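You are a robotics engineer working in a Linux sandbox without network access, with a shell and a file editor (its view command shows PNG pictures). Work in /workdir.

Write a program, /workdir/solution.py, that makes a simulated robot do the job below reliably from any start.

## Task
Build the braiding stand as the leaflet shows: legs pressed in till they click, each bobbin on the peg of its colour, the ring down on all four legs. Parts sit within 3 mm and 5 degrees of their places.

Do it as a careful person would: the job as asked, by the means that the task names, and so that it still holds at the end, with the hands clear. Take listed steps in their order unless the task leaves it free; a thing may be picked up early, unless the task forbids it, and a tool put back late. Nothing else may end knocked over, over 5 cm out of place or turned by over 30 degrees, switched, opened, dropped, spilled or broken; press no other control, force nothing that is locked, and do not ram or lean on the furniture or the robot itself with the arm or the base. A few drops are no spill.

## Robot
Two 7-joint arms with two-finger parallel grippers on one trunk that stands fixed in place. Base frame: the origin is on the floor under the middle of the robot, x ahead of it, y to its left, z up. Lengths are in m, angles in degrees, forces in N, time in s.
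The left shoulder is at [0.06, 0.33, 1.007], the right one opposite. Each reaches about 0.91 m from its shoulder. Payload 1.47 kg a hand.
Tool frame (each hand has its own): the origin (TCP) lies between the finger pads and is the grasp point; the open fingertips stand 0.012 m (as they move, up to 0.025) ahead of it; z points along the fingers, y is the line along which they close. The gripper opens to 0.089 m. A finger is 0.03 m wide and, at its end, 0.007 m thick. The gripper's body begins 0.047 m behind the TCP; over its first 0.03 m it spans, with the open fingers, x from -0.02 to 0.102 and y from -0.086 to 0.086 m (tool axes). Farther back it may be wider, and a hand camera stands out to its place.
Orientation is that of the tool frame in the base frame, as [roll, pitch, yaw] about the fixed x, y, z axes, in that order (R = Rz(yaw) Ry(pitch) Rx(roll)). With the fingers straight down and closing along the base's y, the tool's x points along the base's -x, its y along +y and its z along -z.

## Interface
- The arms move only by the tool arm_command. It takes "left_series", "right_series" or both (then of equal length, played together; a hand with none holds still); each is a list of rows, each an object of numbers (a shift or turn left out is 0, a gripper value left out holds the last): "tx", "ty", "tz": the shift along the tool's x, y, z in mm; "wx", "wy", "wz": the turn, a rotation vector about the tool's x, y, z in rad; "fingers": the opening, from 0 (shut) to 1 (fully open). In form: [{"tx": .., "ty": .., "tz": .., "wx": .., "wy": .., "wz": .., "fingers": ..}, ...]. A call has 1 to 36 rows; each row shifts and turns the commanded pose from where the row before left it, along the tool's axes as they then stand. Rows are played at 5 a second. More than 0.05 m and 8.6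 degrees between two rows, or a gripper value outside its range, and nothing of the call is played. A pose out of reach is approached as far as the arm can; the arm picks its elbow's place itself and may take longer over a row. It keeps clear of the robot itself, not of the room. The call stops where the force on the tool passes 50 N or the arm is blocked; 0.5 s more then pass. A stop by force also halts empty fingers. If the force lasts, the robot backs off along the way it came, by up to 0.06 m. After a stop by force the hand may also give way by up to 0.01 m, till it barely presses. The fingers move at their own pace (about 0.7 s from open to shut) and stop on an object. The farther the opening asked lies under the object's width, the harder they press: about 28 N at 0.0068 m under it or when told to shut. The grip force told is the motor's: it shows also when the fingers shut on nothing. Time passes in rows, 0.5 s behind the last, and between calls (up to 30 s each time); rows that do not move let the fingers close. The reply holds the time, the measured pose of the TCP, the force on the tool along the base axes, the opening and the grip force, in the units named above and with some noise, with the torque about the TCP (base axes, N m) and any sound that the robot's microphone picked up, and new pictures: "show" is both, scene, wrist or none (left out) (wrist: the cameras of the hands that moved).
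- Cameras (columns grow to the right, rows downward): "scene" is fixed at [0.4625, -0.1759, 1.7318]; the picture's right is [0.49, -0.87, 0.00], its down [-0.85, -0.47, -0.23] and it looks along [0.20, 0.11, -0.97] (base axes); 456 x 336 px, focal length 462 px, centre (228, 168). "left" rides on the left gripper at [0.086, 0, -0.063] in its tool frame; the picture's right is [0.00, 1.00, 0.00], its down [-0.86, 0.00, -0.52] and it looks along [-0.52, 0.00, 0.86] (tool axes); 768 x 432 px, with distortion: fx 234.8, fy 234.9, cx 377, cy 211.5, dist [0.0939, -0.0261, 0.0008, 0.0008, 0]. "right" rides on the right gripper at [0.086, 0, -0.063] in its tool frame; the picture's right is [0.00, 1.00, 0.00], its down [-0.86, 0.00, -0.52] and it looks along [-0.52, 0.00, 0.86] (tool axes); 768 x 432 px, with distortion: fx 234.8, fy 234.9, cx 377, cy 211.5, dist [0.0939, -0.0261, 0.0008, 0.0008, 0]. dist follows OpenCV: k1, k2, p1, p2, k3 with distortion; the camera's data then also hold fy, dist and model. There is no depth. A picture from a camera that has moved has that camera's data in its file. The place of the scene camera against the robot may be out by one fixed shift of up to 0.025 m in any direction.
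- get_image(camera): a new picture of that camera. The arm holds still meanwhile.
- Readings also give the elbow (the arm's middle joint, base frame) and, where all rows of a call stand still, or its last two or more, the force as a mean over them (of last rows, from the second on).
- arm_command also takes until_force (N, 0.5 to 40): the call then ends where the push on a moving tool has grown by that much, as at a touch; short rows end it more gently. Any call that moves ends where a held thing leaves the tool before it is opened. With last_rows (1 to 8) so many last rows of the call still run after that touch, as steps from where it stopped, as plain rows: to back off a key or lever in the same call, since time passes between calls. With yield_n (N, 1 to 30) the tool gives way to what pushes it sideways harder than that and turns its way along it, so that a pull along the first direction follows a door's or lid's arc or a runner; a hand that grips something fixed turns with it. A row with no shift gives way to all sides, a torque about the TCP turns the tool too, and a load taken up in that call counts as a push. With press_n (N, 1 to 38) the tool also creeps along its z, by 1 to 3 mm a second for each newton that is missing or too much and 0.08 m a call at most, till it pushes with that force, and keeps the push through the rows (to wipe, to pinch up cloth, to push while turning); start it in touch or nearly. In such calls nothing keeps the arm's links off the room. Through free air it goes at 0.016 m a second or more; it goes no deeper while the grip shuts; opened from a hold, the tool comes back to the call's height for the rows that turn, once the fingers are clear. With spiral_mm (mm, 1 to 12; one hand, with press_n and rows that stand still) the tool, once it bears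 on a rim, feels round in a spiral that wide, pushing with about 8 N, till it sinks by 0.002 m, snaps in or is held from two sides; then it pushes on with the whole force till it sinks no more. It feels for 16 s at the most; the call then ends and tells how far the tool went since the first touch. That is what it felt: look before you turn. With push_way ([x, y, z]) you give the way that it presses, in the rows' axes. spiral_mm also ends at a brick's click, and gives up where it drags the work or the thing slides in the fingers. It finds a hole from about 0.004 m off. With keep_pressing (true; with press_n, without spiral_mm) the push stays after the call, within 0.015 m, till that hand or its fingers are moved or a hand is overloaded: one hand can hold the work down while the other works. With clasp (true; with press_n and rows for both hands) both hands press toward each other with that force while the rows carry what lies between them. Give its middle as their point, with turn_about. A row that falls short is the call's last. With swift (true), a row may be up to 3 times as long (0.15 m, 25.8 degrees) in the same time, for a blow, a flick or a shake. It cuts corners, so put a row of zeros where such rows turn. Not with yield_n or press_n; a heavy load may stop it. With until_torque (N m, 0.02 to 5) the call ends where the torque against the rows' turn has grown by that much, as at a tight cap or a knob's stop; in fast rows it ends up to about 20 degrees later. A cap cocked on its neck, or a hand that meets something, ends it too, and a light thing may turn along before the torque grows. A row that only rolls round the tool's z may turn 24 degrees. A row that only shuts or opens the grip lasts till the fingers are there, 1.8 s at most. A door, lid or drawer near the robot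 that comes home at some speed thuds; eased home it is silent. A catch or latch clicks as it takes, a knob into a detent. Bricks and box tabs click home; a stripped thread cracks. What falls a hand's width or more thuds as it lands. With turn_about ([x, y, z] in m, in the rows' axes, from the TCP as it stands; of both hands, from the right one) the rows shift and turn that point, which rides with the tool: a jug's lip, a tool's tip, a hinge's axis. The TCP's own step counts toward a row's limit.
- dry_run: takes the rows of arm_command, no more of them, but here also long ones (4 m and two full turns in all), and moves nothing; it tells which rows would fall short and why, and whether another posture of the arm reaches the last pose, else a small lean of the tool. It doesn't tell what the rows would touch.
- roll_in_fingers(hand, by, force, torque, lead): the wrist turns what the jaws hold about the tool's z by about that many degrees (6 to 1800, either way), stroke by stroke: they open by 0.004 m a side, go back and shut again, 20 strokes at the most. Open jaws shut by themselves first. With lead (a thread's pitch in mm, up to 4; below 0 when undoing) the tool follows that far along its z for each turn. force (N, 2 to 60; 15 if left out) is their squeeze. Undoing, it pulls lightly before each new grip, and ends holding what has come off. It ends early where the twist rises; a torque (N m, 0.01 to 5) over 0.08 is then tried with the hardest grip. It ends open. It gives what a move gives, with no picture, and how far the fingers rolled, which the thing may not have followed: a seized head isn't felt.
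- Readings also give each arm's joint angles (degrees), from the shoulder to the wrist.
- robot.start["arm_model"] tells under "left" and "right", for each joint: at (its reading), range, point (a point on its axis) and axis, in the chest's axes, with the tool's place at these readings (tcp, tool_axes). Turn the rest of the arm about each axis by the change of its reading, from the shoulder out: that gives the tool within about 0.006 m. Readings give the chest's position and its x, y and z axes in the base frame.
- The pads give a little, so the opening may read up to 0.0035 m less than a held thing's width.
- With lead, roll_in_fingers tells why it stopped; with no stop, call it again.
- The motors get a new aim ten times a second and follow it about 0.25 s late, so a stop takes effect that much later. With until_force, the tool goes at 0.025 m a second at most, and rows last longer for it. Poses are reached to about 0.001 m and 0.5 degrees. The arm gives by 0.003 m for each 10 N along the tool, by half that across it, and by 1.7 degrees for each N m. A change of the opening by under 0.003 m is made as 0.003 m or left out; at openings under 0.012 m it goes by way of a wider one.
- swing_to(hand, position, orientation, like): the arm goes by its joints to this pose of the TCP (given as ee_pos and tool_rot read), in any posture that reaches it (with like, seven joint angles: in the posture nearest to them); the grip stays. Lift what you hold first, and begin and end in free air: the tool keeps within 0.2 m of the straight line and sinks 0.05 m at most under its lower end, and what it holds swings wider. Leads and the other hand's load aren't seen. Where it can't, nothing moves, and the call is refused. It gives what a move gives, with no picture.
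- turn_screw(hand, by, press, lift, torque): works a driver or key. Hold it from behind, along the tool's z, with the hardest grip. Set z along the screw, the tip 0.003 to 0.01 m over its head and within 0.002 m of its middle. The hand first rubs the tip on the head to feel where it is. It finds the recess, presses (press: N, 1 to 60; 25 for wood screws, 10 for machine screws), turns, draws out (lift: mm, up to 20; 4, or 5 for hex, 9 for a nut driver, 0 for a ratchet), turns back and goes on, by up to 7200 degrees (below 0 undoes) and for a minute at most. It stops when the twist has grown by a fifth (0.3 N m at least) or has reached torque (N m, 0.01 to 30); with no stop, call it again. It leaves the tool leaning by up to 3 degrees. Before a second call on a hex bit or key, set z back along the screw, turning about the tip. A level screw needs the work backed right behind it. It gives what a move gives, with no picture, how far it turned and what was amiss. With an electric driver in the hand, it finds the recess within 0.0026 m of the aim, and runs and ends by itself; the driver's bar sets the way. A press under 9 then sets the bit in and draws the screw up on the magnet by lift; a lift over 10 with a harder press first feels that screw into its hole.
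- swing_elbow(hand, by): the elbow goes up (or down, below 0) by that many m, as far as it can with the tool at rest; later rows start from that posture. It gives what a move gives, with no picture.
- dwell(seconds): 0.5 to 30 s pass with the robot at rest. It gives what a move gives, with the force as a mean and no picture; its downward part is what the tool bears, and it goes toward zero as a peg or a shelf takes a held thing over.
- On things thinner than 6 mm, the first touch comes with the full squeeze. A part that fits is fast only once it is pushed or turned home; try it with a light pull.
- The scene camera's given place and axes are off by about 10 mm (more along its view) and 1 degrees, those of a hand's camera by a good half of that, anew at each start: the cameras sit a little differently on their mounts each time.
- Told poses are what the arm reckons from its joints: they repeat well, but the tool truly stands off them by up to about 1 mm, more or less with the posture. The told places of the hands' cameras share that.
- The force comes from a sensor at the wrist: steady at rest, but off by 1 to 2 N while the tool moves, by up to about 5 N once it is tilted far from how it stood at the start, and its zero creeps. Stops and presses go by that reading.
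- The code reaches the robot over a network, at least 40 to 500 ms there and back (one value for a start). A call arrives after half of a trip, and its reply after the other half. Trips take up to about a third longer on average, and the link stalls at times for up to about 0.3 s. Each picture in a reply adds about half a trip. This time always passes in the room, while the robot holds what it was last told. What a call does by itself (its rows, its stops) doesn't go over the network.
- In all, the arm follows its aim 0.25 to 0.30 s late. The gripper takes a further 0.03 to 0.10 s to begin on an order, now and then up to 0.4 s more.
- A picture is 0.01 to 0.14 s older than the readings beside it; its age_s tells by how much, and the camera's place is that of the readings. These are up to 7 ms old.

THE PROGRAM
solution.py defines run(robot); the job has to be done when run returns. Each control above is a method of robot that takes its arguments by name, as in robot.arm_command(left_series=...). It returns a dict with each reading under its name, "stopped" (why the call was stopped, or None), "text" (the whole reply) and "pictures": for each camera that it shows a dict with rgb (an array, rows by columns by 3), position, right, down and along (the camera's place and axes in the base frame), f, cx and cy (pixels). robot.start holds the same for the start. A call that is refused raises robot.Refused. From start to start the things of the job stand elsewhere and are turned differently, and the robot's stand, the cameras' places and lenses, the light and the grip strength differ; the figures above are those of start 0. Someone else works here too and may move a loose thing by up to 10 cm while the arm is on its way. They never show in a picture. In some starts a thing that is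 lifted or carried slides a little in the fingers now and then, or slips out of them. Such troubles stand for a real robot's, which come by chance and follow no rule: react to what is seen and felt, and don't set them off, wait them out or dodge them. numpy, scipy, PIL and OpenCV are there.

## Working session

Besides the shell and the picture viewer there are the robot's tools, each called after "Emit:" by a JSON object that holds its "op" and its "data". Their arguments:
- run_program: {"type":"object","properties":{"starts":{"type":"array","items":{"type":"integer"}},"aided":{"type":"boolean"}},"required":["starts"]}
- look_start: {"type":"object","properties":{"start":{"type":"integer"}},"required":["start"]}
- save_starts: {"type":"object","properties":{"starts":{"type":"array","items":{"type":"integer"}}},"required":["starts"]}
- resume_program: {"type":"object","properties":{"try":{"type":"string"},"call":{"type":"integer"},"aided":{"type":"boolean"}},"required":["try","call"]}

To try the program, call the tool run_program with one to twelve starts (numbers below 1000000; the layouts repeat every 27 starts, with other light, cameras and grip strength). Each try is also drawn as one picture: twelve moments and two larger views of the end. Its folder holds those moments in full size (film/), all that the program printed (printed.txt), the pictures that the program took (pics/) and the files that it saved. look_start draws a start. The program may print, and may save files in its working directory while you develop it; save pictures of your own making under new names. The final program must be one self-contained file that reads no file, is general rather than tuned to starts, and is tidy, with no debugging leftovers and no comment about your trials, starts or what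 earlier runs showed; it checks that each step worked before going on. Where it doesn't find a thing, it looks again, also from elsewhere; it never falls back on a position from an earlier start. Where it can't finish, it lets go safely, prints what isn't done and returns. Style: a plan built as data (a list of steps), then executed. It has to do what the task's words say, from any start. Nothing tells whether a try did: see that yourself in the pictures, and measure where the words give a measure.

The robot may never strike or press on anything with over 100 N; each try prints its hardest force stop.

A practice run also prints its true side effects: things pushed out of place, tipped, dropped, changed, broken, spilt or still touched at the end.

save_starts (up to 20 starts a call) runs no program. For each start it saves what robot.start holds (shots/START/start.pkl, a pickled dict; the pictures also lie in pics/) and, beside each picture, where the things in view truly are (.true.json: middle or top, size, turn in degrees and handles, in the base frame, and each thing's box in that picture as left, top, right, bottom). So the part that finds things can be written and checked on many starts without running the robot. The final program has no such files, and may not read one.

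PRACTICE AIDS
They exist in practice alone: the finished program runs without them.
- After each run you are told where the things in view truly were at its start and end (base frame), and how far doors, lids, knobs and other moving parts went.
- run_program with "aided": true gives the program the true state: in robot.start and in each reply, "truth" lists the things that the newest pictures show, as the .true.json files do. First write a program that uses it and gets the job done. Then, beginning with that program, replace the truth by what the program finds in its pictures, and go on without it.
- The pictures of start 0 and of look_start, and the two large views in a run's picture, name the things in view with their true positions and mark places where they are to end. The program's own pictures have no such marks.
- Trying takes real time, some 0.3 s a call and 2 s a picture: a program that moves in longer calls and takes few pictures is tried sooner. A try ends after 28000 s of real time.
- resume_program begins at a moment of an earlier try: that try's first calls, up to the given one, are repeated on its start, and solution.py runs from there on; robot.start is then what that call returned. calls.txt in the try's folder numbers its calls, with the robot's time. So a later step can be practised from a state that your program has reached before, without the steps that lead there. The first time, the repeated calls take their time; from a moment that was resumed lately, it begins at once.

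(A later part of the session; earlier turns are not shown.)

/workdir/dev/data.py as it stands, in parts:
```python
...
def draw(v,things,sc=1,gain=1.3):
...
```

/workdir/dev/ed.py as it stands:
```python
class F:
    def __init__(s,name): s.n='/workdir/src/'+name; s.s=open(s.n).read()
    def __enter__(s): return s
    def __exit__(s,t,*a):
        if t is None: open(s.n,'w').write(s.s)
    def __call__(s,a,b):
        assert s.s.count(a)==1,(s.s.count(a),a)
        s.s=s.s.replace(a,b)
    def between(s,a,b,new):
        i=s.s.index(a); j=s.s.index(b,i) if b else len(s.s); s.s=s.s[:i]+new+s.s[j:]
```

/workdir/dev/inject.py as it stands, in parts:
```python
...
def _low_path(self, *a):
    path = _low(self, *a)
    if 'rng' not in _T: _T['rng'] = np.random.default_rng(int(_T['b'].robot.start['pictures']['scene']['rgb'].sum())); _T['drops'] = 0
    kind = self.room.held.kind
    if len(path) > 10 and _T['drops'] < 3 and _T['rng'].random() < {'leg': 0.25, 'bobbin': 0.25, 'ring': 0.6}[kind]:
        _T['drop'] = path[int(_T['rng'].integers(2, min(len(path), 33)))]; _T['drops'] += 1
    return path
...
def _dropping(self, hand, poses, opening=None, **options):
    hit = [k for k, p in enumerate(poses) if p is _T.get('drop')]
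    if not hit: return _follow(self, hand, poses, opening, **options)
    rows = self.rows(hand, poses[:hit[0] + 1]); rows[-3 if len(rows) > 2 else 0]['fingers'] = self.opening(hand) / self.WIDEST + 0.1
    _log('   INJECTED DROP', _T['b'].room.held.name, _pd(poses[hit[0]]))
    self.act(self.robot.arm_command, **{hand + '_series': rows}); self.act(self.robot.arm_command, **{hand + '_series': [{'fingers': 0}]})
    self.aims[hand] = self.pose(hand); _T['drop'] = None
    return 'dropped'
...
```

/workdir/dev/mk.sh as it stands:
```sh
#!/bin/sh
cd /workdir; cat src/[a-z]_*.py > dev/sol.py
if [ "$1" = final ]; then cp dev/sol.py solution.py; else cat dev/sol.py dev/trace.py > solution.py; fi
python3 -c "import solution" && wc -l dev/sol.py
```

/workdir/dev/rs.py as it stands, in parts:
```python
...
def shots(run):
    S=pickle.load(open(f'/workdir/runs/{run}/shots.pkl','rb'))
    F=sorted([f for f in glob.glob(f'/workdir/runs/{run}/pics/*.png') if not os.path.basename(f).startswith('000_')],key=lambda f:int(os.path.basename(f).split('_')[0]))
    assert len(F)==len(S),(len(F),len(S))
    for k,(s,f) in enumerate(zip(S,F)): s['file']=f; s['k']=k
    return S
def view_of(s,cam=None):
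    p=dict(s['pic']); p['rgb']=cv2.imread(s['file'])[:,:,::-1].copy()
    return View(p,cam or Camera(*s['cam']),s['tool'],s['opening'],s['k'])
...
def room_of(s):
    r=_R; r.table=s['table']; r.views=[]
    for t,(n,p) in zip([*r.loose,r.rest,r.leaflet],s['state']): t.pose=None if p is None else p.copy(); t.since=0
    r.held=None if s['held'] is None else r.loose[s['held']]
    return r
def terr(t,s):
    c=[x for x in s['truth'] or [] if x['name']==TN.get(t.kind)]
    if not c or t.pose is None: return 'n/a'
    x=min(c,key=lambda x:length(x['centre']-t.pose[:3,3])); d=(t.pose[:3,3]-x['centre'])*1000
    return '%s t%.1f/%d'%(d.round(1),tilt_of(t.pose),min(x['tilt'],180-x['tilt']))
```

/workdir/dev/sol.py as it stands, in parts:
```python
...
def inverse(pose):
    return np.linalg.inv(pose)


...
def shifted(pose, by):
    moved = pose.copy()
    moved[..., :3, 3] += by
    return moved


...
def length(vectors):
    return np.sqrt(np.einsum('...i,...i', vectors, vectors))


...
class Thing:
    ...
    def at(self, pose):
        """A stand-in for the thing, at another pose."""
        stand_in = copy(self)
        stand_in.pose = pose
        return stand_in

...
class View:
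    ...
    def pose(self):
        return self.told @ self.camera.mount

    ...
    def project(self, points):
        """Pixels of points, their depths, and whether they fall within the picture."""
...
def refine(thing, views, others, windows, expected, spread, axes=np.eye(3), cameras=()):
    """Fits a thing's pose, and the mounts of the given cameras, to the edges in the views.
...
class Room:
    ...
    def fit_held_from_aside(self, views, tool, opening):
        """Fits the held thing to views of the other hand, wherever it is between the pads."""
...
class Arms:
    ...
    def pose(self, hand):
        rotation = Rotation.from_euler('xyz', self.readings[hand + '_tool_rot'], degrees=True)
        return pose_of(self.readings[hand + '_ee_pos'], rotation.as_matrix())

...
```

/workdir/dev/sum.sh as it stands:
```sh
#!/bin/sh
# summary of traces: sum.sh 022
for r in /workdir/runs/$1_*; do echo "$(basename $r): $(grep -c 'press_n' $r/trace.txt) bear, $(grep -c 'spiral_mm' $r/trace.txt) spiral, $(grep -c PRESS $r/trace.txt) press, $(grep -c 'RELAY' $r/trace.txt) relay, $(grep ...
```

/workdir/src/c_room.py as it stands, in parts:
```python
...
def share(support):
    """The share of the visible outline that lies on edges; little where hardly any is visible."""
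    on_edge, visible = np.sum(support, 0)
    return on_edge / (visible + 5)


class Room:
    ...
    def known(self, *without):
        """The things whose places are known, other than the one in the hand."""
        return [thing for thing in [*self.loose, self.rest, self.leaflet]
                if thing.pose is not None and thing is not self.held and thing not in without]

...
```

Emit:
{"op": "run_program", "data": {"starts": [27,29,31,46], "aided": true}}

```text
start 27: the program ran to its end; ended at 293 s after 152 calls; force stops 0; side effects: none; picture: runs/028_start27/film.png
truly, at the start (base frame, m): braiding stand base middle [0.662, -0.184, 0.763], turned -93.0 degrees; braiding bobbin middle [0.688, -0.013, 0.771], turned 14.0 degrees; braiding bobbin middle [0.669, 0.137, 0.76], turned 122.0 degrees; braiding bobbin middle [0.756, -0.03, 0.771], turned 115.0 degrees; braiding bobbin middle [0.63, -0.017, 0.771], turned -36.0 degrees; braiding ring middle [0.69, -0.414, 0.776], turned -77.0 degrees; stand leg middle [0.567, 0.049, 0.813], turned -86.0 degrees; stand leg middle [0.625, 0.053, 0.813], turned -86.0 degrees; stand leg middle [0.683, 0.057, 0.813], turned -86.0 degrees; stand leg middle [0.741, 0.061, 0.813], turned -86.0 degrees; ring rest middle [0.69, -0.414, 0.753], turned -77.0 degrees; spool pack middle [0.572, 0.325, 0.759], turned -95.0 degrees; leg board middle [0.656, 0.019, 0.755], turned -86.0 degrees; spool pack middle [0.66, 0.325, 0.759], turned -84.0 degrees; spool pack middle [0.572, 0.419, 0.759], turned -86.0 degrees; mat middle [0.66, 0.372, 0.742], turned -90.0 degrees
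truly, at the end (base frame, m): braiding stand base middle [0.662, -0.184, 0.763], turned -93.0 degrees; braiding bobbin middle [0.688, -0.013, 0.771], turned 14.0 degrees; braiding bobbin middle [0.669, 0.137, 0.76], turned 122.0 degrees; braiding bobbin middle [0.756, -0.03, 0.771], turned 115.0 degrees; braiding bobbin middle [0.63, -0.017, 0.771], turned -36.0 degrees; braiding ring middle [0.69, -0.414, 0.776], turned -77.0 degrees; stand leg middle [0.699, -0.225, 0.807], turned -112.0 degrees; stand leg middle [0.625, -0.143, 0.807], turned -91.0 degrees; stand leg middle [0.703, -0.147, 0.807], turned -101.0 degrees; stand leg middle [0.621, -0.221, 0.807], turned -109.0 degrees; leg board middle [0.656, 0.019, 0.755], turned -86.0 degrees; ring rest middle [0.69, -0.414, 0.753], turned -77.0 degrees; leaflet middle [0.969, -0.162, 0.873], turned -91.0 degrees; calculator middle [0.3, -0.68, 0.81], turned 174.0 degrees
press in the leg by the green peg: the leg has shifted in the fingers.
press in the leg by the red peg: the leg has shifted in the fingers.
The stand is built.

start 29: the program ran to its end; ended at 327 s after 158 calls; force stops 0; side effects: none; picture: runs/028_start29/film.png
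truly, at the start (base frame, m): braiding stand base middle [0.686, -0.099, 0.763], turned -81.0 degrees; braiding bobbin middle [0.689, 0.086, 0.771], turned 10.0 degrees; braiding bobbin middle [0.506, -0.062, 0.76], turned 83.0 degrees; braiding bobbin middle [0.747, 0.086, 0.771], turned 60.0 degrees; braiding bobbin middle [0.631, 0.086, 0.771], turned -40.0 degrees; braiding ring middle [0.631, -0.364, 0.776], turned -82.0 degrees; stand leg middle [0.573, 0.156, 0.813], turned -90.0 degrees; stand leg middle [0.631, 0.156, 0.813], turned -90.0 degrees; stand leg middle [0.689, 0.156, 0.813], turned -90.0 degrees; stand leg middle [0.747, 0.156, 0.813], turned -90.0 degrees; leg board middle [0.66, 0.12, 0.755], turned -90.0 degrees; spool pack middle [0.572, 0.425, 0.759], turned -95.0 degrees; spool pack middle [0.66, 0.425, 0.759], turned -84.0 degrees; ring rest middle [0.631, -0.364, 0.753], turned -82.0 degrees; spool pack middle [0.572, 0.519, 0.759], turned -86.0 degrees
truly, at the end (base frame, m): braiding stand base middle [0.686, -0.099, 0.763], turned -81.0 degrees; braiding bobbin middle [0.689, 0.086, 0.771], turned 10.0 degrees; braiding bobbin middle [0.506, -0.062, 0.76], turned 83.0 degrees; braiding bobbin middle [0.747, 0.086, 0.771], turned 60.0 degrees; braiding bobbin middle [0.631, 0.086, 0.771], turned -40.0 degrees; braiding ring middle [0.631, -0.364, 0.776], turned -82.0 degrees; stand leg middle [0.731, -0.131, 0.807], turned -113.0 degrees; stand leg middle [0.719, -0.054, 0.807], turned -101.0 degrees; stand leg middle [0.654, -0.143, 0.807], turned -122.0 degrees; stand leg middle [0.642, -0.066, 0.807], turned -115.0 degrees; leg board middle [0.66, 0.12, 0.755], turned -90.0 degrees; leaflet middle [0.936, -0.073, 0.873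], turned -93.0 degrees; ring rest middle [0.631, -0.364, 0.753], turned -82.0 degrees; calculator middle [0.3, -0.58, 0.81], turned 174.0 degrees; rubber stamp middle [0.33, -0.7, 0.839], turned -172.0 degrees
press in the leg by the green peg: the leg has shifted in the fingers.
press in the leg by the red peg: the leg has shifted in the fingers.
The stand is built.

start 31: the program ran to its end; ended at 292 s after 165 calls; force stops 0; side effects: none; picture: runs/028_start31/film.png
truly, at the start (base frame, m): braiding stand base middle [0.66, -0.05, 0.763], turned -90.0 degrees; braiding bobbin middle [0.689, 0.136, 0.771], turned 10.0 degrees; braiding bobbin middle [0.691, 0.262, 0.76], turned 122.0 degrees; braiding bobbin middle [0.779, 0.084, 0.76], turned 105.0 degrees; braiding bobbin middle [0.631, 0.136, 0.771], turned -40.0 degrees; braiding ring middle [0.647, -0.282, 0.776], turned -77.0 degrees; stand leg middle [0.573, 0.206, 0.813], turned -90.0 degrees; stand leg middle [0.631, 0.206, 0.813], turned -90.0 degrees; stand leg middle [0.689, 0.206, 0.813], turned -90.0 degrees; stand leg middle [0.747, 0.206, 0.813], turned -90.0 degrees; spool pack middle [0.572, 0.475, 0.759], turned -95.0 degrees; leg board middle [0.66, 0.17, 0.755], turned -90.0 degrees; spool pack middle [0.66, 0.475, 0.759], turned -84.0 degrees; spool pack middle [0.572, 0.569, 0.759], turned -86.0 degrees; mat middle [0.66, 0.522, 0.742], turned -90.0 degrees; spool pack middle [0.66, 0.569, 0.759], turned -92.0 degrees
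truly, at the end (base frame, m): braiding stand base middle [0.66, -0.05, 0.763], turned -90.0 degrees; braiding bobbin middle [0.689, 0.136, 0.771], turned 10.0 degrees; braiding bobbin middle [0.691, 0.262, 0.76], turned 122.0 degrees; braiding bobbin middle [0.779, 0.084, 0.76], turned 105.0 degrees; braiding bobbin middle [0.631, 0.136, 0.771], turned -40.0 degrees; braiding ring middle [0.647, -0.282, 0.776], turned -77.0 degrees; stand leg middle [0.699, -0.089, 0.807], turned -117.0 degrees; stand leg middle [0.699, -0.011, 0.807], turned -110.0 degrees; stand leg middle [0.621, -0.089, 0.807], turned -110.0 degrees; stand leg middle [0.621, -0.011, 0.807], turned -103.0 degrees; leg board middle [0.66, 0.17, 0.755], turned -90.0 degrees; ring rest middle [0.647, -0.282, 0.753], turned -77.0 degrees; calculator middle [0.3, -0.53, 0.81], turned 174.0 degrees; leaflet middle [0.976, -0.04, 0.873], turned -91.0 degrees
press in the leg by the green peg: the leg has shifted in the fingers.
press in the leg by the yellow peg: the leg has shifted in the fingers.
press in the leg by the red peg: the leg has shifted in the fingers.
The stand is built.

start 46: the program ran to its end; ended at 270 s after 154 calls; force stops 0; side effects: none; picture: runs/028_start46/film.png
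truly, at the start (base frame, m): braiding stand base middle [0.718, -0.056, 0.763], turned -92.0 degrees; braiding bobbin middle [0.739, 0.136, 0.771], turned 10.0 degrees; braiding bobbin middle [0.747, 0.3, 0.76], turned 40.0 degrees; braiding bobbin middle [0.797, 0.136, 0.771], turned 60.0 degrees; braiding bobbin middle [0.681, 0.136, 0.771], turned -40.0 degrees; braiding ring middle [0.696, -0.284, 0.776], turned -86.0 degrees; stand leg middle [0.623, 0.206, 0.813], turned -90.0 degrees; stand leg middle [0.681, 0.206, 0.813], turned -90.0 degrees; stand leg middle [0.739, 0.206, 0.813], turned -90.0 degrees; stand leg middle [0.797, 0.206, 0.813], turned -90.0 degrees; spool pack middle [0.622, 0.475, 0.759], turned -95.0 degrees; leg board middle [0.71, 0.17, 0.755], turned -90.0 degrees; spool pack middle [0.71, 0.475, 0.759], turned -84.0 degrees; spool pack middle [0.622, 0.569, 0.759], turned -86.0 degrees
truly, at the end (base frame, m): braiding stand base middle [0.717, -0.056, 0.763], turned -92.0 degrees; braiding bobbin middle [0.739, 0.136, 0.771], turned 10.0 degrees; braiding bobbin middle [0.747, 0.3, 0.76], turned 40.0 degrees; braiding bobbin middle [0.797, 0.136, 0.771], turned 60.0 degrees; braiding bobbin middle [0.681, 0.136, 0.771], turned -40.0 degrees; braiding ring middle [0.696, -0.284, 0.776], turned -86.0 degrees; stand leg middle [0.754, -0.096, 0.807], turned -100.0 degrees; stand leg middle [0.757, -0.018, 0.807], turned -100.0 degrees; stand leg middle [0.676, -0.093, 0.807], turned -107.0 degrees; stand leg middle [0.68, -0.015, 0.807], turned -101.0 degrees; leg board middle [0.71, 0.17, 0.755], turned -90.0 degrees; calculator middle [0.35, -0.53, 0.81], turned 174.0 degrees; ring rest middle [0.696, -0.284, 0.753], turned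 -86.0 degrees; leaflet middle [0.995, -0.075, 0.873], turned -96.0 degrees; rubber stamp middle [0.38, -0.65, 0.839], turned -172.0 degrees
press in the leg by the green peg: the leg has shifted in the fingers.
press in the leg by the red peg: the leg has shifted in the fingers.
The stand is built.
```

```bash
cd /workdir; dev/sum.sh 028; for r in runs/028_*; do echo $r; grep -E -A3 "INJECTED|ASIDE" $r/trace.txt | grep -E "INJECTED|ASIDE|held|CHOOSE" | cut -c1-130;  grep -A9 ASIDE $r/trace.txt | grep held | cut -c1-100; done; cd dev; cat > q7.py <<'E'
from rs import *
S=shots('028_start27'); ks=[s['k'] for s in S if s['held'] is not None and s['opening']>0.05][:4]
ims=[cv2.imread(S[k]['file']) for k in ks]
cv2.imwrite('../v/q7.png',np.vstack([np.hstack(ims[:2]),np.hstack(ims[2:])]))
E
python3 q7.py
```

```text
028_start27: 0 bear, 0 spiral, 0 press, 0 relay, 0 lost, real 350.
028_start29: 3 bear, 1 spiral, 0 press, 0 relay, 0 lost, real 384.
028_start31: 1 bear, 0 spiral, 0 press, 0 relay, 0 lost, real 359.
028_start46: 0 bear, 0 spiral, 0 press, 0 relay, 0 lost, real 330.
runs/028_start27
   INJECTED SLIDE 0.034 -0.004 0.0
   ASIDE 0.7 leg err[-1.2 -0.3  6.6] t1.3/0
   CHOOSE leg right cost 0.0 final [0.6413 -0.2333 1.0195|9.9 39.9 0.1] [0.6995 -0.2231 0.8366|5.8 38.7 -0.3] 0.0216
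   INJECTED SLIDE 0.041 -0.007 -0.25
   ASIDE 0.74 leg err[-0.5  1.6  0.9] t14.2/14
   CHOOSE leg left cost 0.0 final [0.6412 -0.1338 1.0198|-10.3 40.1 0.3] [0.6260 -0.1461 0.8506|-35.4 25.9 -0.5] 0.0216
   held 15 0.55 leg err[-0.7 -0.9 -5. ] t0.2/1 chg [  0.1  -0.8 -12.   -0.    0.   -0. ]
   held 16 0.58 leg err[-0.7  0.1 -3.6] t0.3/1 chg [ 0.2  1.   2.  -0.   0.   0. ]
   held 32 0.61 leg err[-0.8  1.1 -0. ] t0.5/1 chg [-1.6 -0.4 -1.3 -0.1  0.1  0. ]
runs/028_start29
   INJECTED SLIDE 0.036 0.003 0.0
   ASIDE 0.76 leg err[ 1.  -1.8  0.1] t1.2/0
   CHOOSE leg right cost 0.3 final [0.6672 -0.1497 1.0197|10.2 40.1 0.1] [0.7266 -0.1319 0.8466|23.5 38.9 -0.2] 0.0221
   INJECTED SLIDE 0.028 0.004 0.4
   ASIDE 0.54 leg err[ -4.6   0.6 -11.4] t21.1/23
   CHOOSE leg left cost 0.7 final [0.6676 -0.0495 1.0200|-10.2 39.9 0.1] [0.6380 -0.0637 0.8508|-39.8 61.0 0.4] 0.0216
   held 15 0.6 leg err[ 1.5 -0.7 -1.7] t0.2/1 chg [ 0.2  1.3 -1.6 -0.1 -0.  -0. ]
   held 32 0.57 leg err[ 1.6 -2.2 -0.2] t0.4/2 chg [ 1.3 -1.8 12.1 -0.1  0.1 -0. ]
   held 33 0.62 leg err[ 1.6 -1.6  0.8] t0.2/2 chg [-0.3  0.5  0.6 -0.   0.1 -0. ]
runs/028_start31
   INJECTED SLIDE 0.027 -0.001 0.0
   ASIDE 0.74 leg err[ 1.2 -0.4  2.7] t0.8/1
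   CHOOSE leg left cost 0.0 final [0.6401 0.0013 1.0203|-10.1 39.9 -0.1] [0.6959 -0.0852 0.8370|-38.2 39.1 0.3] 0.0215
   INJECTED SLIDE 0.045 -0.004 0.0
   ASIDE 0.81 leg err[ 1.5 -0.1  1.8] t0.4/0
   CHOOSE leg left cost 0.1 final [0.6398 0.0017 1.0203|-10.4 39.9 0.1] [0.6193 -0.0877 0.8570|-32.1 40.3 -0.1] 0.0215
   INJECTED SLIDE 0.022 0.0 0.0
   ASIDE 0.64 leg err[ 1.3 -0.6  7.2] t0.3/0
   CHOOSE leg left cost 0.1 final [0.6400 0.0017 1.0201|-9.9 39.8 -0.1] [0.6145 -0.0070 0.8273|-26.5 40.0 0.2] 0.0215
   held 15 0.65 leg err[-1.1  0.8  0.2] t0.3/0 chg [-1.7  1.9 -2.1  0.1 -0.   0. ]
   held 27 0.66 leg err[-1.3  0.8  0.6] t0.3/1 chg [-2.4  1.  -0.6 -0.   0.  -0. ]
   held 34 0.63 leg err[-1.7  0.7 -5.1] t0.2/0 chg [ -2.1   1.1 -12.1   0.    0.   -0. ]
   held 35 0.64 leg err[-2.5  0.4 -4.6] t0.2/0 chg [-0.7  0.4 -0.   0.   0.  -0. ]
runs/028_start46
   INJECTED SLIDE 0.033 0.008 0.25
   ASIDE 0.74 leg err[ 1.1  0.5 -1. ] t14.1/14
   CHOOSE leg left cost 0.4 final [0.6984 -0.0061 1.0191|-9.9 40.2 0.1] [0.7449 -0.0915 0.8434|-24.2 54.3 0.2] 0.0216
   INJECTED SLIDE 0.028 0.005 -0.1
   ASIDE 0.61 leg err[ 0.3 -0.1  9.5] t5.4/6
   CHOOSE leg left cost 0.0 final [0.6984 -0.0059 1.0191|-10.1 40.2 0.1] [0.6748 -0.0122 0.8286|-25.6 34.8 0.2] 0.0216
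   held 15 0.66 leg err[ 1.6 -0.9 -0.2] t0.2/0 chg [-0.3 -0.7  0.  -0.  -0.   0. ]
   held 32 0.64 leg err[ 1.4 -0.7  0.2] t0.2/1 chg [  0.5   0.  -10.1   0.1  -0.1   0. ]
   held 33 0.67 leg err[ 1.1 -0.5 -0.5] t0.3/0 chg [-0.1  0.3 -0.3  0.1 -0.  -0. ]Traceback (most recent call last):
  File "/workdir/dev/q7.py", line 4, in <module>
    cv2.imwrite('../v/q7.png',np.vstack([np.hstack(ims[:2]),np.hstack(ims[2:])]))
                                                            ~~~~~~~~~^^^^^^^^^
    return _nx.concatenate(arrs, 1, dtype=dtype, casting=casting)
           ~~~~~~~~~~~~~~~^^^^^^^^^^^^^^^^^^^^^^^^^^^^^^^^^^^^^^^
ValueError: need at least one array to concatenate
```

View /workdir/v/q7.png

```text
The path /workdir/v/q7.png does not exist. Please provide a valid path.
```

```bash
cd /workdir/dev; cat > q7.py <<'E'
from rs import *
import re
np.set_printoptions(precision=1,suppress=True)
ims=[]
for run in ['028_start27','028_start29','028_start31','028_start46']:
    S=shots(run); pairs=[]
    for i,s in enumerate(S):
        if s['held'] is not None and S[i-1]['held'] is not None and S[i-1]['hand']!=s['hand'] and S[i+1]['hand']==s['hand'] and S[i-1]['opening']<0.03 and length(s['state'][s['held']][1][:3,3]-s['tool'][:3,3])>0.12: pairs.append(i)
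    for i in pairs:
        r=room_of(S[i]); t=r.held; own=S[i-1]; grip=inverse(own['tool'])@own['state'][own['held']][1]; tool=t.pose@inverse(grip)
        V=[view_of(S[i]),view_of(S[i+1])]; r.slid=0
        q=r.fit_held_from_aside(V,tool,0.0216); print(run,i,round(q,2),terr(t,S[i]))
        c=V[0].project(t.pose[None,:3,3])[0][0].astype(int); ims.append(cv2.resize(draw(V[0],[t],3)[max(3*c[1]-200,0):3*c[1]+200,3*c[0]-200:3*c[0]+200],(400,400)))
        if len(ims)==1: full=cv2.imread(S[i]['file'])
cv2.imwrite('../v/q7.png',np.vstack([np.hstack(ims[:3]),np.hstack([cv2.resize(full,(800,400)),ims[3]])]))
E
python3 q7.py
```

```text
028_start27 13 0.67 [-0.8 -0.7  3.3] t0.8/0
028_start27 30 0.64 [-1.1  2.   3.1] t14.3/14
028_start29 13 0.77 [ 0.9 -1.8  1.1] t1.1/0
028_start29 30 0.57 [ -4.9   0.8 -12.9] t21.6/23
028_start31 13 0.79 [1.3 0.2 0.5] t0.6/1
028_start31 25 0.73 [1.5 1.1 3.6] t0.3/0
028_start31 32 0.68 [ 1.4 -0.1  7. ] t0.3/0
028_start46 13 0.77 [ 1.2 -0.1 -0.1] t14.1/14
028_start46 30 0.55 [ 2.  -0.4 11.6] t2.1/5
```

View /workdir/v/q7.png

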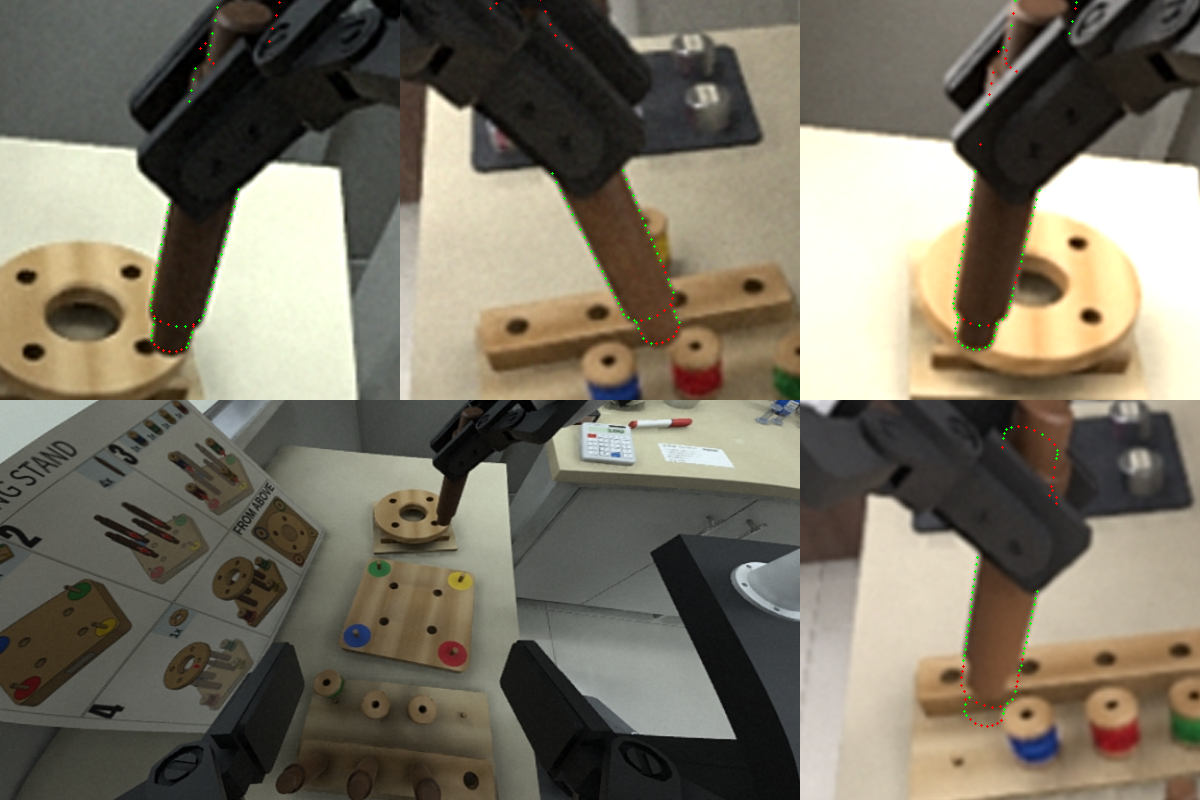

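```bash
cd /workdir/dev; python3 - <<'E'
from ed import F
with F('c_room.py') as f:
    f.between("        trial = thing.at(pose)\n        quality = share(refine(trial, views, self.known(), (5","        if quality > 0.5:\n            self.slid = max(","""        trials = [thing.at(shifted(pose, slide * pose[:3, 2])) for slide in np.linspace(-0.018, 0.018, 7)]
        shares = [share(refine(trial, views, self.known(), (5, 3, 2), trial.pose, spread * [0.2, 1, 0.2, 1, 0.2, 1], tool[:3, :3]))
                  for trial in trials]
        quality, trial = max(shares), trials[np.argmax(shares)]
""")
with F('f_build.py') as f:
    f("(-0.02, 0.05, 0.27, -10, 40), [(0, 0.17, 0.29, -80, 60), (-0.1, 0.17, 0.29, -50, 60)]","(-0.02, 0.05, 0.27, -10, 40), [(0, 0.16, 0.31, -80, 62), (-0.1, 0.16, 0.31, -50, 62)]")
E
python3 q7.py
```

```text
028_start27 13 0.79 [-0.6 -0.9 -0.4] t0.4/0
028_start27 30 0.81 [-0.4  2.   0. ] t14.4/14
028_start29 13 0.78 [ 1.1 -1.9 -0.3] t0.8/0
028_start29 30 0.57 [ -4.9   0.8 -12.9] t21.6/23
028_start31 13 0.79 [1.3 0.2 0.5] t0.6/1
028_start31 25 0.78 [ 1.5  1.1 -0.2] t0.3/0
028_start31 32 0.78 [ 1.5 -0.   2.4] t0.5/0
028_start46 13 0.77 [ 1.2 -0.1 -0.1] t14.1/14
028_start46 30 0.72 [ 2.1 -0.3 -1.8] t3.8/5
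```

```bash
cd /workdir/dev; sed -i "s/_T\['drops'\] < 3 and _T\['rng'\].random() < {'leg': 0.25, 'bobbin': 0.25, 'ring': 0.6}\[kind\]/_T.get(kind, 0) < 1 and _T['rng'].random() < {'leg': 0.4, 'bobbin': 0.3, 'ring': 0.7}[kind]/; s/_T\['drops'\] += 1/_T[kind] = 1/; s/self.WIDEST + 0.1$/self.WIDEST + 0.15/" inject.py; grep -n "_T\[kind\]\|0.15" inject.py | cut -c1-150; ./mk.sh; cat inject.py >> ../solution.py; cd ..; python3 -c "import solution"
```

```text
10:        _T['drop'] = path[int(_T['rng'].integers(2, min(len(path), 33)))]; _T[kind] = 1
17:    rows = self.rows(hand, poses[:hit[0] + 1]); rows[-3 if len(rows) > 2 else 0]['fingers'] = self.opening(hand) / self.WIDEST + 0.15
1905 dev/sol.py
```

Emit:
{"op": "run_program", "data": {"starts": [35,36,37,38,39,40,42,43], "aided": true}}

```text
start 35: the program ran to its end; ended at 800 s after 363 calls; force stops 0; side effects: none; picture: runs/029_start35/film.png
truly, at the start (base frame, m): braiding stand base middle [0.701, -0.086, 0.763], turned -85.0 degrees; braiding bobbin middle [0.739, 0.086, 0.771], turned 10.0 degrees; braiding bobbin middle [0.562, 0.14, 0.76], turned -37.0 degrees; braiding bobbin middle [0.818, 0.077, 0.771], turned -120.0 degrees; braiding bobbin middle [0.681, 0.086, 0.771], turned -40.0 degrees; braiding ring middle [0.673, -0.363, 0.776], turned -67.0 degrees; stand leg middle [0.623, 0.156, 0.813], turned -90.0 degrees; stand leg middle [0.681, 0.156, 0.813], turned -90.0 degrees; stand leg middle [0.739, 0.156, 0.813], turned -90.0 degrees; stand leg middle [0.797, 0.156, 0.813], turned -90.0 degrees; spool pack middle [0.622, 0.425, 0.759], turned -95.0 degrees; spool pack middle [0.622, 0.519, 0.759], turned -86.0 degrees; spool pack middle [0.71, 0.425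, 0.759], turned -84.0 degrees; leg board middle [0.71, 0.12, 0.755], turned -90.0 degrees; mat middle [0.71, 0.472, 0.742], turned -90.0 degrees; spool pack middle [0.71, 0.519, 0.759], turned -92.0 degrees
truly, at the end (base frame, m): braiding stand base middle [0.7, -0.085, 0.763], turned -85.0 degrees; braiding bobbin middle [0.621, -0.018, 0.784], turned -14.0 degrees; braiding bobbin middle [0.634, -0.165, 0.784], turned -5.0 degrees; braiding bobbin middle [0.781, -0.153, 0.784], turned -75.0 degrees; braiding bobbin middle [0.768, -0.005, 0.784], turned -74.0 degrees; braiding ring middle [0.701, -0.085, 0.858], turned -85.0 degrees; stand leg middle [0.743, -0.121, 0.807], turned -126.0 degrees; stand leg middle [0.736, -0.043, 0.807], turned -99.0 degrees; stand leg middle [0.665, -0.128, 0.807], turned -49.0 degrees; stand leg middle [0.658, -0.05, 0.807], turned -109.0 degrees; spool pack middle [0.622, 0.425, 0.759], turned -95.0 degrees; calculator middle [0.35, -0.58, 0.81], turned 174.0 degrees; ring rest middle [0.673, -0.363, 0.753], turned -67.0 degrees; spool pack middle [0.622, 0.519, 0.759], turned -86.0 degrees; spool pack middle [0.71, 0.425, 0.759], turned -84.0 degrees; mat middle [0.71, 0.472, 0.742], turned -90.0 degrees
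press in the leg by the yellow peg: the leg has slipped out of the fingers.
press in the leg by the yellow peg: the leg is not where it was.
put the yellow bobbin on its peg: the yellow bobbin has slipped out of the fingers.
put the yellow bobbin on its peg: the robot refused: it found no way there; nothing moved.
put the ring down on the legs: the ring has slipped out of the fingers.
The stand is built.

start 36: the program ran to its end; ended at 2348 s after 742 calls; force stops 0; side effects: none; picture: runs/029_start36/film.png
truly, at the start (base frame, m): braiding stand base middle [0.682, -0.077, 0.763], turned -91.0 degrees; braiding bobbin middle [0.689, 0.086, 0.771], turned 10.0 degrees; braiding bobbin middle [0.499, 0.172, 0.76], turned -116.0 degrees; braiding bobbin middle [0.747, 0.086, 0.771], turned 60.0 degrees; braiding bobbin middle [0.631, 0.086, 0.771], turned -40.0 degrees; braiding ring middle [0.645, -0.321, 0.776], turned -94.0 degrees; stand leg middle [0.573, 0.156, 0.813], turned -90.0 degrees; stand leg middle [0.631, 0.156, 0.813], turned -90.0 degrees; stand leg middle [0.689, 0.156, 0.813], turned -90.0 degrees; stand leg middle [0.747, 0.156, 0.813], turned -90.0 degrees; ring rest middle [0.645, -0.321, 0.753], turned -94.0 degrees; spool pack middle [0.572, 0.425, 0.759], turned -95.0 degrees; leg board middle [0.66, 0.12, 0.755], turned -90.0 degrees; spool pack middle [0.66, 0.425, 0.759], turned -84.0 degrees
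truly, at the end (base frame, m): braiding stand base middle [0.682, -0.077, 0.763], turned -91.0 degrees; braiding bobbin middle [0.609, -0.002, 0.784], turned -11.0 degrees; braiding bobbin middle [0.606, -0.149, 0.784], turned -131.0 degrees; braiding bobbin middle [0.755, -0.152, 0.784], turned 92.0 degrees; braiding bobbin middle [0.757, -0.004, 0.784], turned 134.0 degrees; braiding ring middle [0.656, -0.167, 0.812], turned -97.0 degrees; stand leg middle [0.721, -0.039, 0.807], turned -63.0 degrees; stand leg middle [0.643, -0.037, 0.807], turned -108.0 degrees; stand leg middle [0.72, -0.117, 0.807], turned -126.0 degrees; stand leg middle [0.642, -0.115, 0.807], turned -93.0 degrees; spool pack middle [0.572, 0.425, 0.759], turned -95.0 degrees; spool pack middle [0.572, 0.519, 0.759], turned -86.0 degrees; ring rest middle [0.645, -0.321, 0.753], turned -94.0 degrees; spool pack middle [0.66, 0.425, 0.759], turned -84.0 degrees; calculator middle [0.3, -0.58, 0.81], turned 174.0 degrees; mat middle [0.66, 0.472, 0.742], turned -90.0 degrees
press in the leg by the blue peg: the leg has slipped out of the fingers.
put the blue bobbin on its peg: the blue bobbin has slipped out of the fingers.
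put the ring down on the legs: the ring has slipped out of the fingers.
put the ring down on the legs: there is no way to bring the ring to its place.
put the ring down on the legs: the ring is not to be found.
put the ring down on the legs: the ring is not to be found.
put the ring down on the legs: there is no way to bring the ring to its place.
put the ring down on the legs: the ring is not to be found.
put the ring down on the legs: there is no way to bring the ring to its place.
put the ring down on the legs: there is no way to bring the ring to its place.
put the ring down on the legs: the ring is not to be found.
put the ring down on the legs: the ring is not to be found.
Not done: put the ring down on the legs; check the whole stand; take the hands away.

start 37: the program ran to its end; ended at 2245 s after 752 calls; force stops 0; side effects: none; picture: runs/029_start37/film.png
truly, at the start (base frame, m): braiding stand base middle [0.672, -0.033, 0.763], turned -92.0 degrees; braiding bobbin middle [0.689, 0.136, 0.771], turned 10.0 degrees; braiding bobbin middle [0.812, 0.155, 0.76], turned 179.0 degrees; braiding bobbin middle [0.747, 0.136, 0.771], turned 60.0 degrees; braiding bobbin middle [0.631, 0.136, 0.771], turned -40.0 degrees; braiding ring middle [0.644, -0.273, 0.776], turned -76.0 degrees; stand leg middle [0.573, 0.206, 0.813], turned -90.0 degrees; stand leg middle [0.631, 0.206, 0.813], turned -90.0 degrees; stand leg middle [0.689, 0.206, 0.813], turned -90.0 degrees; stand leg middle [0.747, 0.206, 0.813], turned -90.0 degrees; ring rest middle [0.644, -0.273, 0.753], turned -76.0 degrees; leg board middle [0.66, 0.17, 0.755], turned -90.0 degrees; spool pack middle [0.572, 0.475, 0.759], turned -95.0 degrees
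truly, at the end (base frame, m): braiding stand base middle [0.672, -0.033, 0.763], turned -92.0 degrees; braiding bobbin middle [0.601, 0.044, 0.784], turned -7.0 degrees; braiding bobbin middle [0.595, -0.104, 0.784], turned -155.0 degrees; braiding bobbin middle [0.743, -0.11, 0.784], turned 94.0 degrees; braiding bobbin middle [0.749, 0.038, 0.784], turned -101.0 degrees; braiding ring middle [0.661, -0.139, 0.811], turned -82.0 degrees; stand leg middle [0.709, -0.073, 0.807], turned -122.0 degrees; stand leg middle [0.712, 0.005, 0.807], turned -100.0 degrees; stand leg middle [0.631, -0.07, 0.807], turned -116.0 degrees; stand leg middle [0.634, 0.008, 0.807], turned -100.0 degrees; spool pack middle [0.572, 0.475, 0.759], turned -95.0 degrees; calculator middle [0.3, -0.53, 0.81], turned 174.0 degrees; ring rest middle [0.645, -0.274, 0.753], turned -76.0 degrees; spool pack middle [0.66, 0.475, 0.759], turned -84.0 degrees; spool pack middle [0.572, 0.569, 0.759], turned -86.0 degrees; leg board middle [0.66, 0.17, 0.755], turned -90.0 degrees
press in the leg by the green peg: the leg has slipped out of the fingers.
put the blue bobbin on its peg: the blue bobbin has slipped out of the fingers.
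put the ring down on the legs: the ring has slipped out of the fingers.
put the ring down on the legs: the ring is not to be found.
put the ring down on the legs: the ring is not to be found.
put the ring down on the legs: the ring is not to be found.
put the ring down on the legs: the ring is not to be found.
put the ring down on the legs: the ring is not to be found.
put the ring down on the legs: the ring is not to be found.
put the ring down on the legs: the ring is not to be found.
put the ring down on the legs: the ring is not to be found.
put the ring down on the legs: the ring is not to be found.
Not done: put the ring down on the legs; check the whole stand; take the hands away.

start 38: the program ran to its end; ended at 768 s after 386 calls; force stops 0; side effects: none; picture: runs/029_start38/film.png
truly, at the start (base frame, m): braiding stand base middle [0.681, -0.081, 0.763], turned -93.0 degrees; braiding bobbin middle [0.689, 0.086, 0.771], turned 10.0 degrees; braiding bobbin middle [0.508, -0.004, 0.76], turned 1.0 degrees; braiding bobbin middle [0.747, 0.086, 0.771], turned 60.0 degrees; braiding bobbin middle [0.631, 0.086, 0.771], turned -40.0 degrees; braiding ring middle [0.641, -0.314, 0.776], turned -113.0 degrees; stand leg middle [0.573, 0.156, 0.813], turned -90.0 degrees; stand leg middle [0.631, 0.156, 0.813], turned -90.0 degrees; stand leg middle [0.689, 0.156, 0.813], turned -90.0 degrees; stand leg middle [0.747, 0.156, 0.813], turned -90.0 degrees; ring rest middle [0.641, -0.314, 0.753], turned -113.0 degrees; leg board middle [0.66, 0.12, 0.755], turned -90.0 degrees; spool pack middle [0.572, 0.425, 0.759], turned -95.0 degrees; spool pack middle [0.66, 0.425, 0.759], turned -84.0 degrees
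truly, at the end (base frame, m): braiding stand base middle [0.681, -0.081, 0.763], turned -93.0 degrees; braiding bobbin middle [0.612, -0.003, 0.784], turned 1.0 degrees; braiding bobbin middle [0.604, -0.151, 0.784], turned -13.0 degrees; braiding bobbin middle [0.751, -0.159, 0.784], turned 91.0 degrees; braiding bobbin middle [0.759, -0.011, 0.784], turned -80.0 degrees; braiding ring middle [0.681, -0.081, 0.858], turned 177.0 degrees; stand leg middle [0.722, -0.044, 0.807], turned -113.0 degrees; stand leg middle [0.644, -0.04, 0.807], turned -111.0 degrees; stand leg middle [0.64, -0.118, 0.807], turned -110.0 degrees; stand leg middle [0.718, -0.122, 0.807], turned -125.0 degrees; spool pack middle [0.572, 0.425, 0.759], turned -95.0 degrees; spool pack middle [0.572, 0.519, 0.759], turned -86.0 degrees; ring rest middle [0.641, -0.314, 0.753], turned -113.0 degrees; spool pack middle [0.66, 0.425, 0.759], turned -84.0 degrees; calculator middle [0.3, -0.58, 0.81], turned 174.0 degrees; mat middle [0.66, 0.472, 0.742], turned -90.0 degrees
press in the leg by the yellow peg: the hand was stopped on its way.
press in the leg by the yellow peg: the leg has shifted in the fingers.
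press in the leg by the yellow peg: the leg has not gone in.
press in the leg by the yellow peg: the leg has not gone in.
press in the leg by the yellow peg: the leg has not gone in.
put the ring down on the legs: the ring has slipped out of the fingers.
The stand is built.

start 39: the program ran to its end; ended at 1212 s after 628 calls; force stops 0; side effects: bs green on the floor; picture: runs/029_start39/film.png
truly, at the start (base frame, m): braiding stand base middle [0.675, -0.092, 0.763], turned -93.0 degrees; braiding bobbin middle [0.688, 0.086, 0.771], turned 10.0 degrees; braiding bobbin middle [0.521, 0.034, 0.76], turned -24.0 degrees; braiding bobbin middle [0.81, 0.037, 0.758], turned 58.0 degrees; braiding bobbin middle [0.63, 0.086, 0.771], turned -40.0 degrees; braiding ring middle [0.643, -0.359, 0.776], turned -80.0 degrees; stand leg middle [0.571, 0.155, 0.813], turned -90.0 degrees; stand leg middle [0.629, 0.156, 0.813], turned -90.0 degrees; stand leg middle [0.687, 0.156, 0.813], turned -90.0 degrees; stand leg middle [0.745, 0.156, 0.813], turned -90.0 degrees; ring rest middle [0.643, -0.359, 0.753], turned -80.0 degrees; spool pack middle [0.572, 0.425, 0.759], turned -95.0 degrees; leg board middle [0.659, 0.12, 0.755], turned -90.0 degrees
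truly, at the end (base frame, m): braiding stand base middle [0.674, -0.091, 0.763], turned -93.0 degrees; braiding bobbin middle [0.688, 0.086, 0.771], turned 10.0 degrees; braiding bobbin middle [0.521, 0.034, 0.76], turned -24.0 degrees; braiding bobbin middle [0.369, -0.159, 0.02], turned 12.0 degrees; braiding bobbin middle [0.63, 0.085, 0.771], turned -40.0 degrees; braiding ring middle [0.643, -0.359, 0.776], turned -80.0 degrees; stand leg middle [0.715, -0.054, 0.807], turned -105.0 degrees; stand leg middle [0.637, -0.051, 0.807], turned -113.0 degrees; stand leg middle [0.711, -0.132, 0.807], turned -120.0 degrees; stand leg middle [0.633, -0.129, 0.807], turned -95.0 degrees; spool pack middle [0.572, 0.425, 0.759], turned -95.0 degrees; spool pack middle [0.572, 0.519, 0.759], turned -86.0 degrees; ring rest middle [0.643, -0.359, 0.753], turned -80.0 degrees; spool pack middle [0.66, 0.425, 0.759], turned -84.0 degrees; calculator middle [0.3, -0.58, 0.81], turned 174.0 degrees; mat middle [0.66, 0.472, 0.742], turned -90.0 degrees
put the green bobbin on its peg: the green bobbin has slipped out of the fingers.
put the green bobbin on its peg: the green bobbin is not to be found.
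put the green bobbin on its peg: the green bobbin is not to be found.
put the green bobbin on its peg: the green bobbin is not to be found.
put the green bobbin on its peg: the green bobbin is not to be found.
put the green bobbin on its peg: the green bobbin is not to be found.
put the green bobbin on its peg: the green bobbin is not to be found.
put the green bobbin on its peg: the green bobbin is not to be found.
put the green bobbin on its peg: the green bobbin is not to be found.
put the green bobbin on its peg: the green bobbin is not to be found.
Not done: put the green bobbin on its peg; put the blue bobbin on its peg; put the yellow bobbin on its peg; put the red bobbin on its peg; check the legs and the bobbins; put the ring down on the legs; check the whole stand; take the hands away.

start 40: the program ran to its end; ended at 108 s after 53 calls; force stops 0; side effects: none; picture: runs/029_start40/film.png
truly, at the start (base frame, m): braiding stand base middle [0.663, -0.051, 0.763], turned -85.0 degrees; braiding bobbin middle [0.689, 0.136, 0.771], turned 10.0 degrees; braiding bobbin middle [0.507, 0.077, 0.76], turned 83.0 degrees; braiding bobbin middle [0.756, 0.087, 0.765], turned 99.0 degrees; braiding bobbin middle [0.631, 0.136, 0.771], turned -40.0 degrees; braiding ring middle [0.628, -0.304, 0.776], turned -68.0 degrees; stand leg middle [0.573, 0.206, 0.813], turned -90.0 degrees; stand leg middle [0.631, 0.206, 0.813], turned -90.0 degrees; stand leg middle [0.689, 0.206, 0.813], turned -90.0 degrees; stand leg middle [0.747, 0.206, 0.813], turned -90.0 degrees; ring rest middle [0.628, -0.304, 0.753], turned -68.0 degrees; leg board middle [0.66, 0.17, 0.755], turned -90.0 degrees; spool pack middle [0.572, 0.475, 0.759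], turned -95.0 degrees; spool pack middle [0.66, 0.475, 0.759], turned -84.0 degrees
truly, at the end (base frame, m): braiding stand base middle [0.663, -0.052, 0.763], turned -84.0 degrees; braiding bobbin middle [0.689, 0.11, 0.771], turned 25.0 degrees; braiding bobbin middle [0.507, 0.077, 0.76], turned 83.0 degrees; braiding bobbin middle [0.802, 0.077, 0.758], turned 22.0 degrees; braiding bobbin middle [0.633, 0.095, 0.771], turned -25.0 degrees; braiding ring middle [0.628, -0.304, 0.776], turned -68.0 degrees; stand leg middle [0.559, 0.148, 0.813], turned -84.0 degrees; stand leg middle [0.615, 0.162, 0.813], turned -74.0 degrees; stand leg middle [0.671, 0.177, 0.813], turned -75.0 degrees; stand leg middle [0.727, 0.193, 0.813], turned -74.0 degrees; leg board middle [0.652, 0.135, 0.755], turned -75.0 degrees; calculator middle [0.3, -0.53, 0.81], turned 174.0 degrees; ring rest middle [0.628, -0.304, 0.753], turned -68.0 degrees; rubber stamp middle [0.33, -0.65, 0.839], turned -172.0 degrees; leaflet middle [0.947, -0.024, 0.873], turned -98.0 degrees
press in the leg by the green peg: the hand was stopped on its way.
press in the leg by the green peg: the leg has slipped out of the fingers.
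lf.planner.next_move(thing, goal, self.holder, self.grip), thing) for thing in things]
                ~~~~~~~~~~~~~~~~~~~~~~^^^^^^^^^^^^^^^^^^^^^^^^^^^^^^^^^^^^^
  File "solution.py", line 1175, in next_move
    start = self.stop(thing, thing.pose, grips)
  File "solution.py", line 1141, in stop
    tools = alike(thing, pose) @ grips.poses[:, None]
            ~~~~~^^^^^^^^^^^^^
  File "solution.py", line 1057, in alike
    return squared(pose) @ pose_of(rotation=np.concatenate([spins, spins @ DOWN]))
           ~~~~~~~^^^^^^
  File "solution.py", line 1047, in squared
    axis = pose[:3, 2] * np.sign(pose[2, 2] or 1)
           ~~~~^^^^^^^
TypeError: 'NoneType' object is not subscriptable

start 42: the program ran to its end; ended at 193 s after 90 calls; force stops 0; side effects: none; picture: runs/029_start42/film.png
truly, at the start (base frame, m): braiding stand base middle [0.66, -0.05, 0.763], turned -90.0 degrees; braiding bobbin middle [0.689, 0.136, 0.771], turned 10.0 degrees; braiding bobbin middle [0.81, 0.176, 0.76], turned 99.0 degrees; braiding bobbin middle [0.766, 0.08, 0.764], turned 88.0 degrees; braiding bobbin middle [0.631, 0.136, 0.771], turned -40.0 degrees; braiding ring middle [0.652, -0.257, 0.776], turned -89.0 degrees; stand leg middle [0.573, 0.206, 0.813], turned -90.0 degrees; stand leg middle [0.631, 0.206, 0.813], turned -90.0 degrees; stand leg middle [0.689, 0.206, 0.813], turned -90.0 degrees; stand leg middle [0.747, 0.206, 0.813], turned -90.0 degrees; leg board middle [0.66, 0.17, 0.755], turned -90.0 degrees; spool pack middle [0.572, 0.475, 0.759], turned -95.0 degrees; spool pack middle [0.66, 0.475, 0.759], turned -84.0 degrees; ring rest middle [0.652, -0.257, 0.753], turned -89.0 degrees
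truly, at the end (base frame, m): braiding stand base middle [0.66, -0.05, 0.763], turned -90.0 degrees; braiding bobbin middle [0.687, 0.131, 0.771], turned 14.0 degrees; braiding bobbin middle [0.81, 0.176, 0.76], turned 99.0 degrees; braiding bobbin middle [0.765, 0.085, 0.76], turned 87.0 degrees; braiding bobbin middle [0.629, 0.127, 0.771], turned -36.0 degrees; braiding ring middle [0.652, -0.257, 0.776], turned -89.0 degrees; stand leg middle [0.699, -0.089, 0.807], turned -99.0 degrees; stand leg middle [0.623, 0.196, 0.813], turned -86.0 degrees; stand leg middle [0.681, 0.201, 0.813], turned -85.0 degrees; stand leg middle [0.74, 0.205, 0.813], turned -86.0 degrees; leg board middle [0.655, 0.163, 0.755], turned -86.0 degrees; calculator middle [0.3, -0.53, 0.81], turned 174.0 degrees; ring rest middle [0.652, -0.257, 0.753], turned -89.0 degrees; leaflet middle [0.967, -0.065, 0.873], turned -92.0 degrees
press in the leg by the green peg: the leg has slipped out of the fingers.
press in the leg by the blue peg: the leg is not where it was.
press in the leg by the blue peg: the leg is not where it was.
lf.planner.next_move(thing, goal, self.holder, self.grip), thing) for thing in things]
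                ~~~~~~~~~~~~~~~~~~~~~~^^^^^^^^^^^^^^^^^^^^^^^^^^^^^^^^^^^^^
  File "solution.py", line 1175, in next_move
    start = self.stop(thing, thing.pose, grips)
  File "solution.py", line 1141, in stop
    tools = alike(thing, pose) @ grips.poses[:, None]
            ~~~~~^^^^^^^^^^^^^
  File "solution.py", line 1057, in alike
    return squared(pose) @ pose_of(rotation=np.concatenate([spins, spins @ DOWN]))
           ~~~~~~~^^^^^^
  File "solution.py", line 1047, in squared
    axis = pose[:3, 2] * np.sign(pose[2, 2] or 1)
           ~~~~^^^^^^^
TypeError: 'NoneType' object is not subscriptable

start 43: the program ran to its end; ended at 811 s after 418 calls; force stops 0; side effects: none; picture: runs/029_start43/film.png
truly, at the start (base frame, m): braiding stand base middle [0.667, -0.154, 0.763], turned -92.0 degrees; braiding bobbin middle [0.689, 0.036, 0.771], turned 10.0 degrees; braiding bobbin middle [0.521, 0.162, 0.76], turned -129.0 degrees; braiding bobbin middle [0.741, -0.02, 0.764], turned 175.0 degrees; braiding bobbin middle [0.631, 0.036, 0.771], turned -40.0 degrees; braiding ring middle [0.682, -0.375, 0.776], turned -85.0 degrees; stand leg middle [0.573, 0.106, 0.813], turned -90.0 degrees; stand leg middle [0.631, 0.106, 0.813], turned -90.0 degrees; stand leg middle [0.689, 0.106, 0.813], turned -90.0 degrees; stand leg middle [0.747, 0.106, 0.813], turned -90.0 degrees; spool pack middle [0.572, 0.375, 0.759], turned -95.0 degrees; spool pack middle [0.66, 0.375, 0.759], turned -84.0 degrees; leg board middle [0.66, 0.07, 0.755], turned -90.0 degrees; mat middle [0.66, 0.422, 0.742], turned -90.0 degrees; spool pack middle [0.572, 0.469, 0.759], turned -86.0 degrees; clasp tin middle [0.748, 0.375, 0.756], turned -90.0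 degrees
truly, at the end (base frame, m): braiding stand base middle [0.666, -0.154, 0.763], turned -92.0 degrees; braiding bobbin middle [0.595, -0.078, 0.784], turned -3.0 degrees; braiding bobbin middle [0.589, -0.225, 0.784], turned 178.0 degrees; braiding bobbin middle [0.738, -0.232, 0.784], turned -154.0 degrees; braiding bobbin middle [0.743, -0.083, 0.784], turned -66.0 degrees; braiding ring middle [0.666, -0.154, 0.858], turned -92.0 degrees; stand leg middle [0.704, -0.195, 0.807], turned -118.0 degrees; stand leg middle [0.707, -0.117, 0.807], turned 66.0 degrees; stand leg middle [0.629, -0.114, 0.807], turned -120.0 degrees; stand leg middle [0.626, -0.192, 0.807], turned -131.0 degrees; spool pack middle [0.572, 0.375, 0.759], turned -95.0 degrees; spool pack middle [0.572, 0.469, 0.759], turned -86.0 degrees; spool pack middle [0.66, 0.375, 0.759], turned -84.0 degrees; spool pack middle [0.66, 0.469, 0.759], turned -92.0 degrees; mat middle [0.66, 0.422, 0.742], turned -90.0 degrees; ring rest middle [0.682, -0.375, 0.753], turned -85.0 degrees
press in the leg by the blue peg: the hand was stopped on its way.
press in the leg by the blue peg: the leg has shifted in the fingers.
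press in the leg by the blue peg: the leg has slipped out of the fingers.
put the green bobbin on its peg: things are not quite as they seemed.
put the green bobbin on its peg: the green bobbin lies otherwise than it seemed to.
put the green bobbin on its peg: the green bobbin has slipped out of the fingers.
put the green bobbin on its peg: the green bobbin has slipped out of the fingers.
The stand is built.
```

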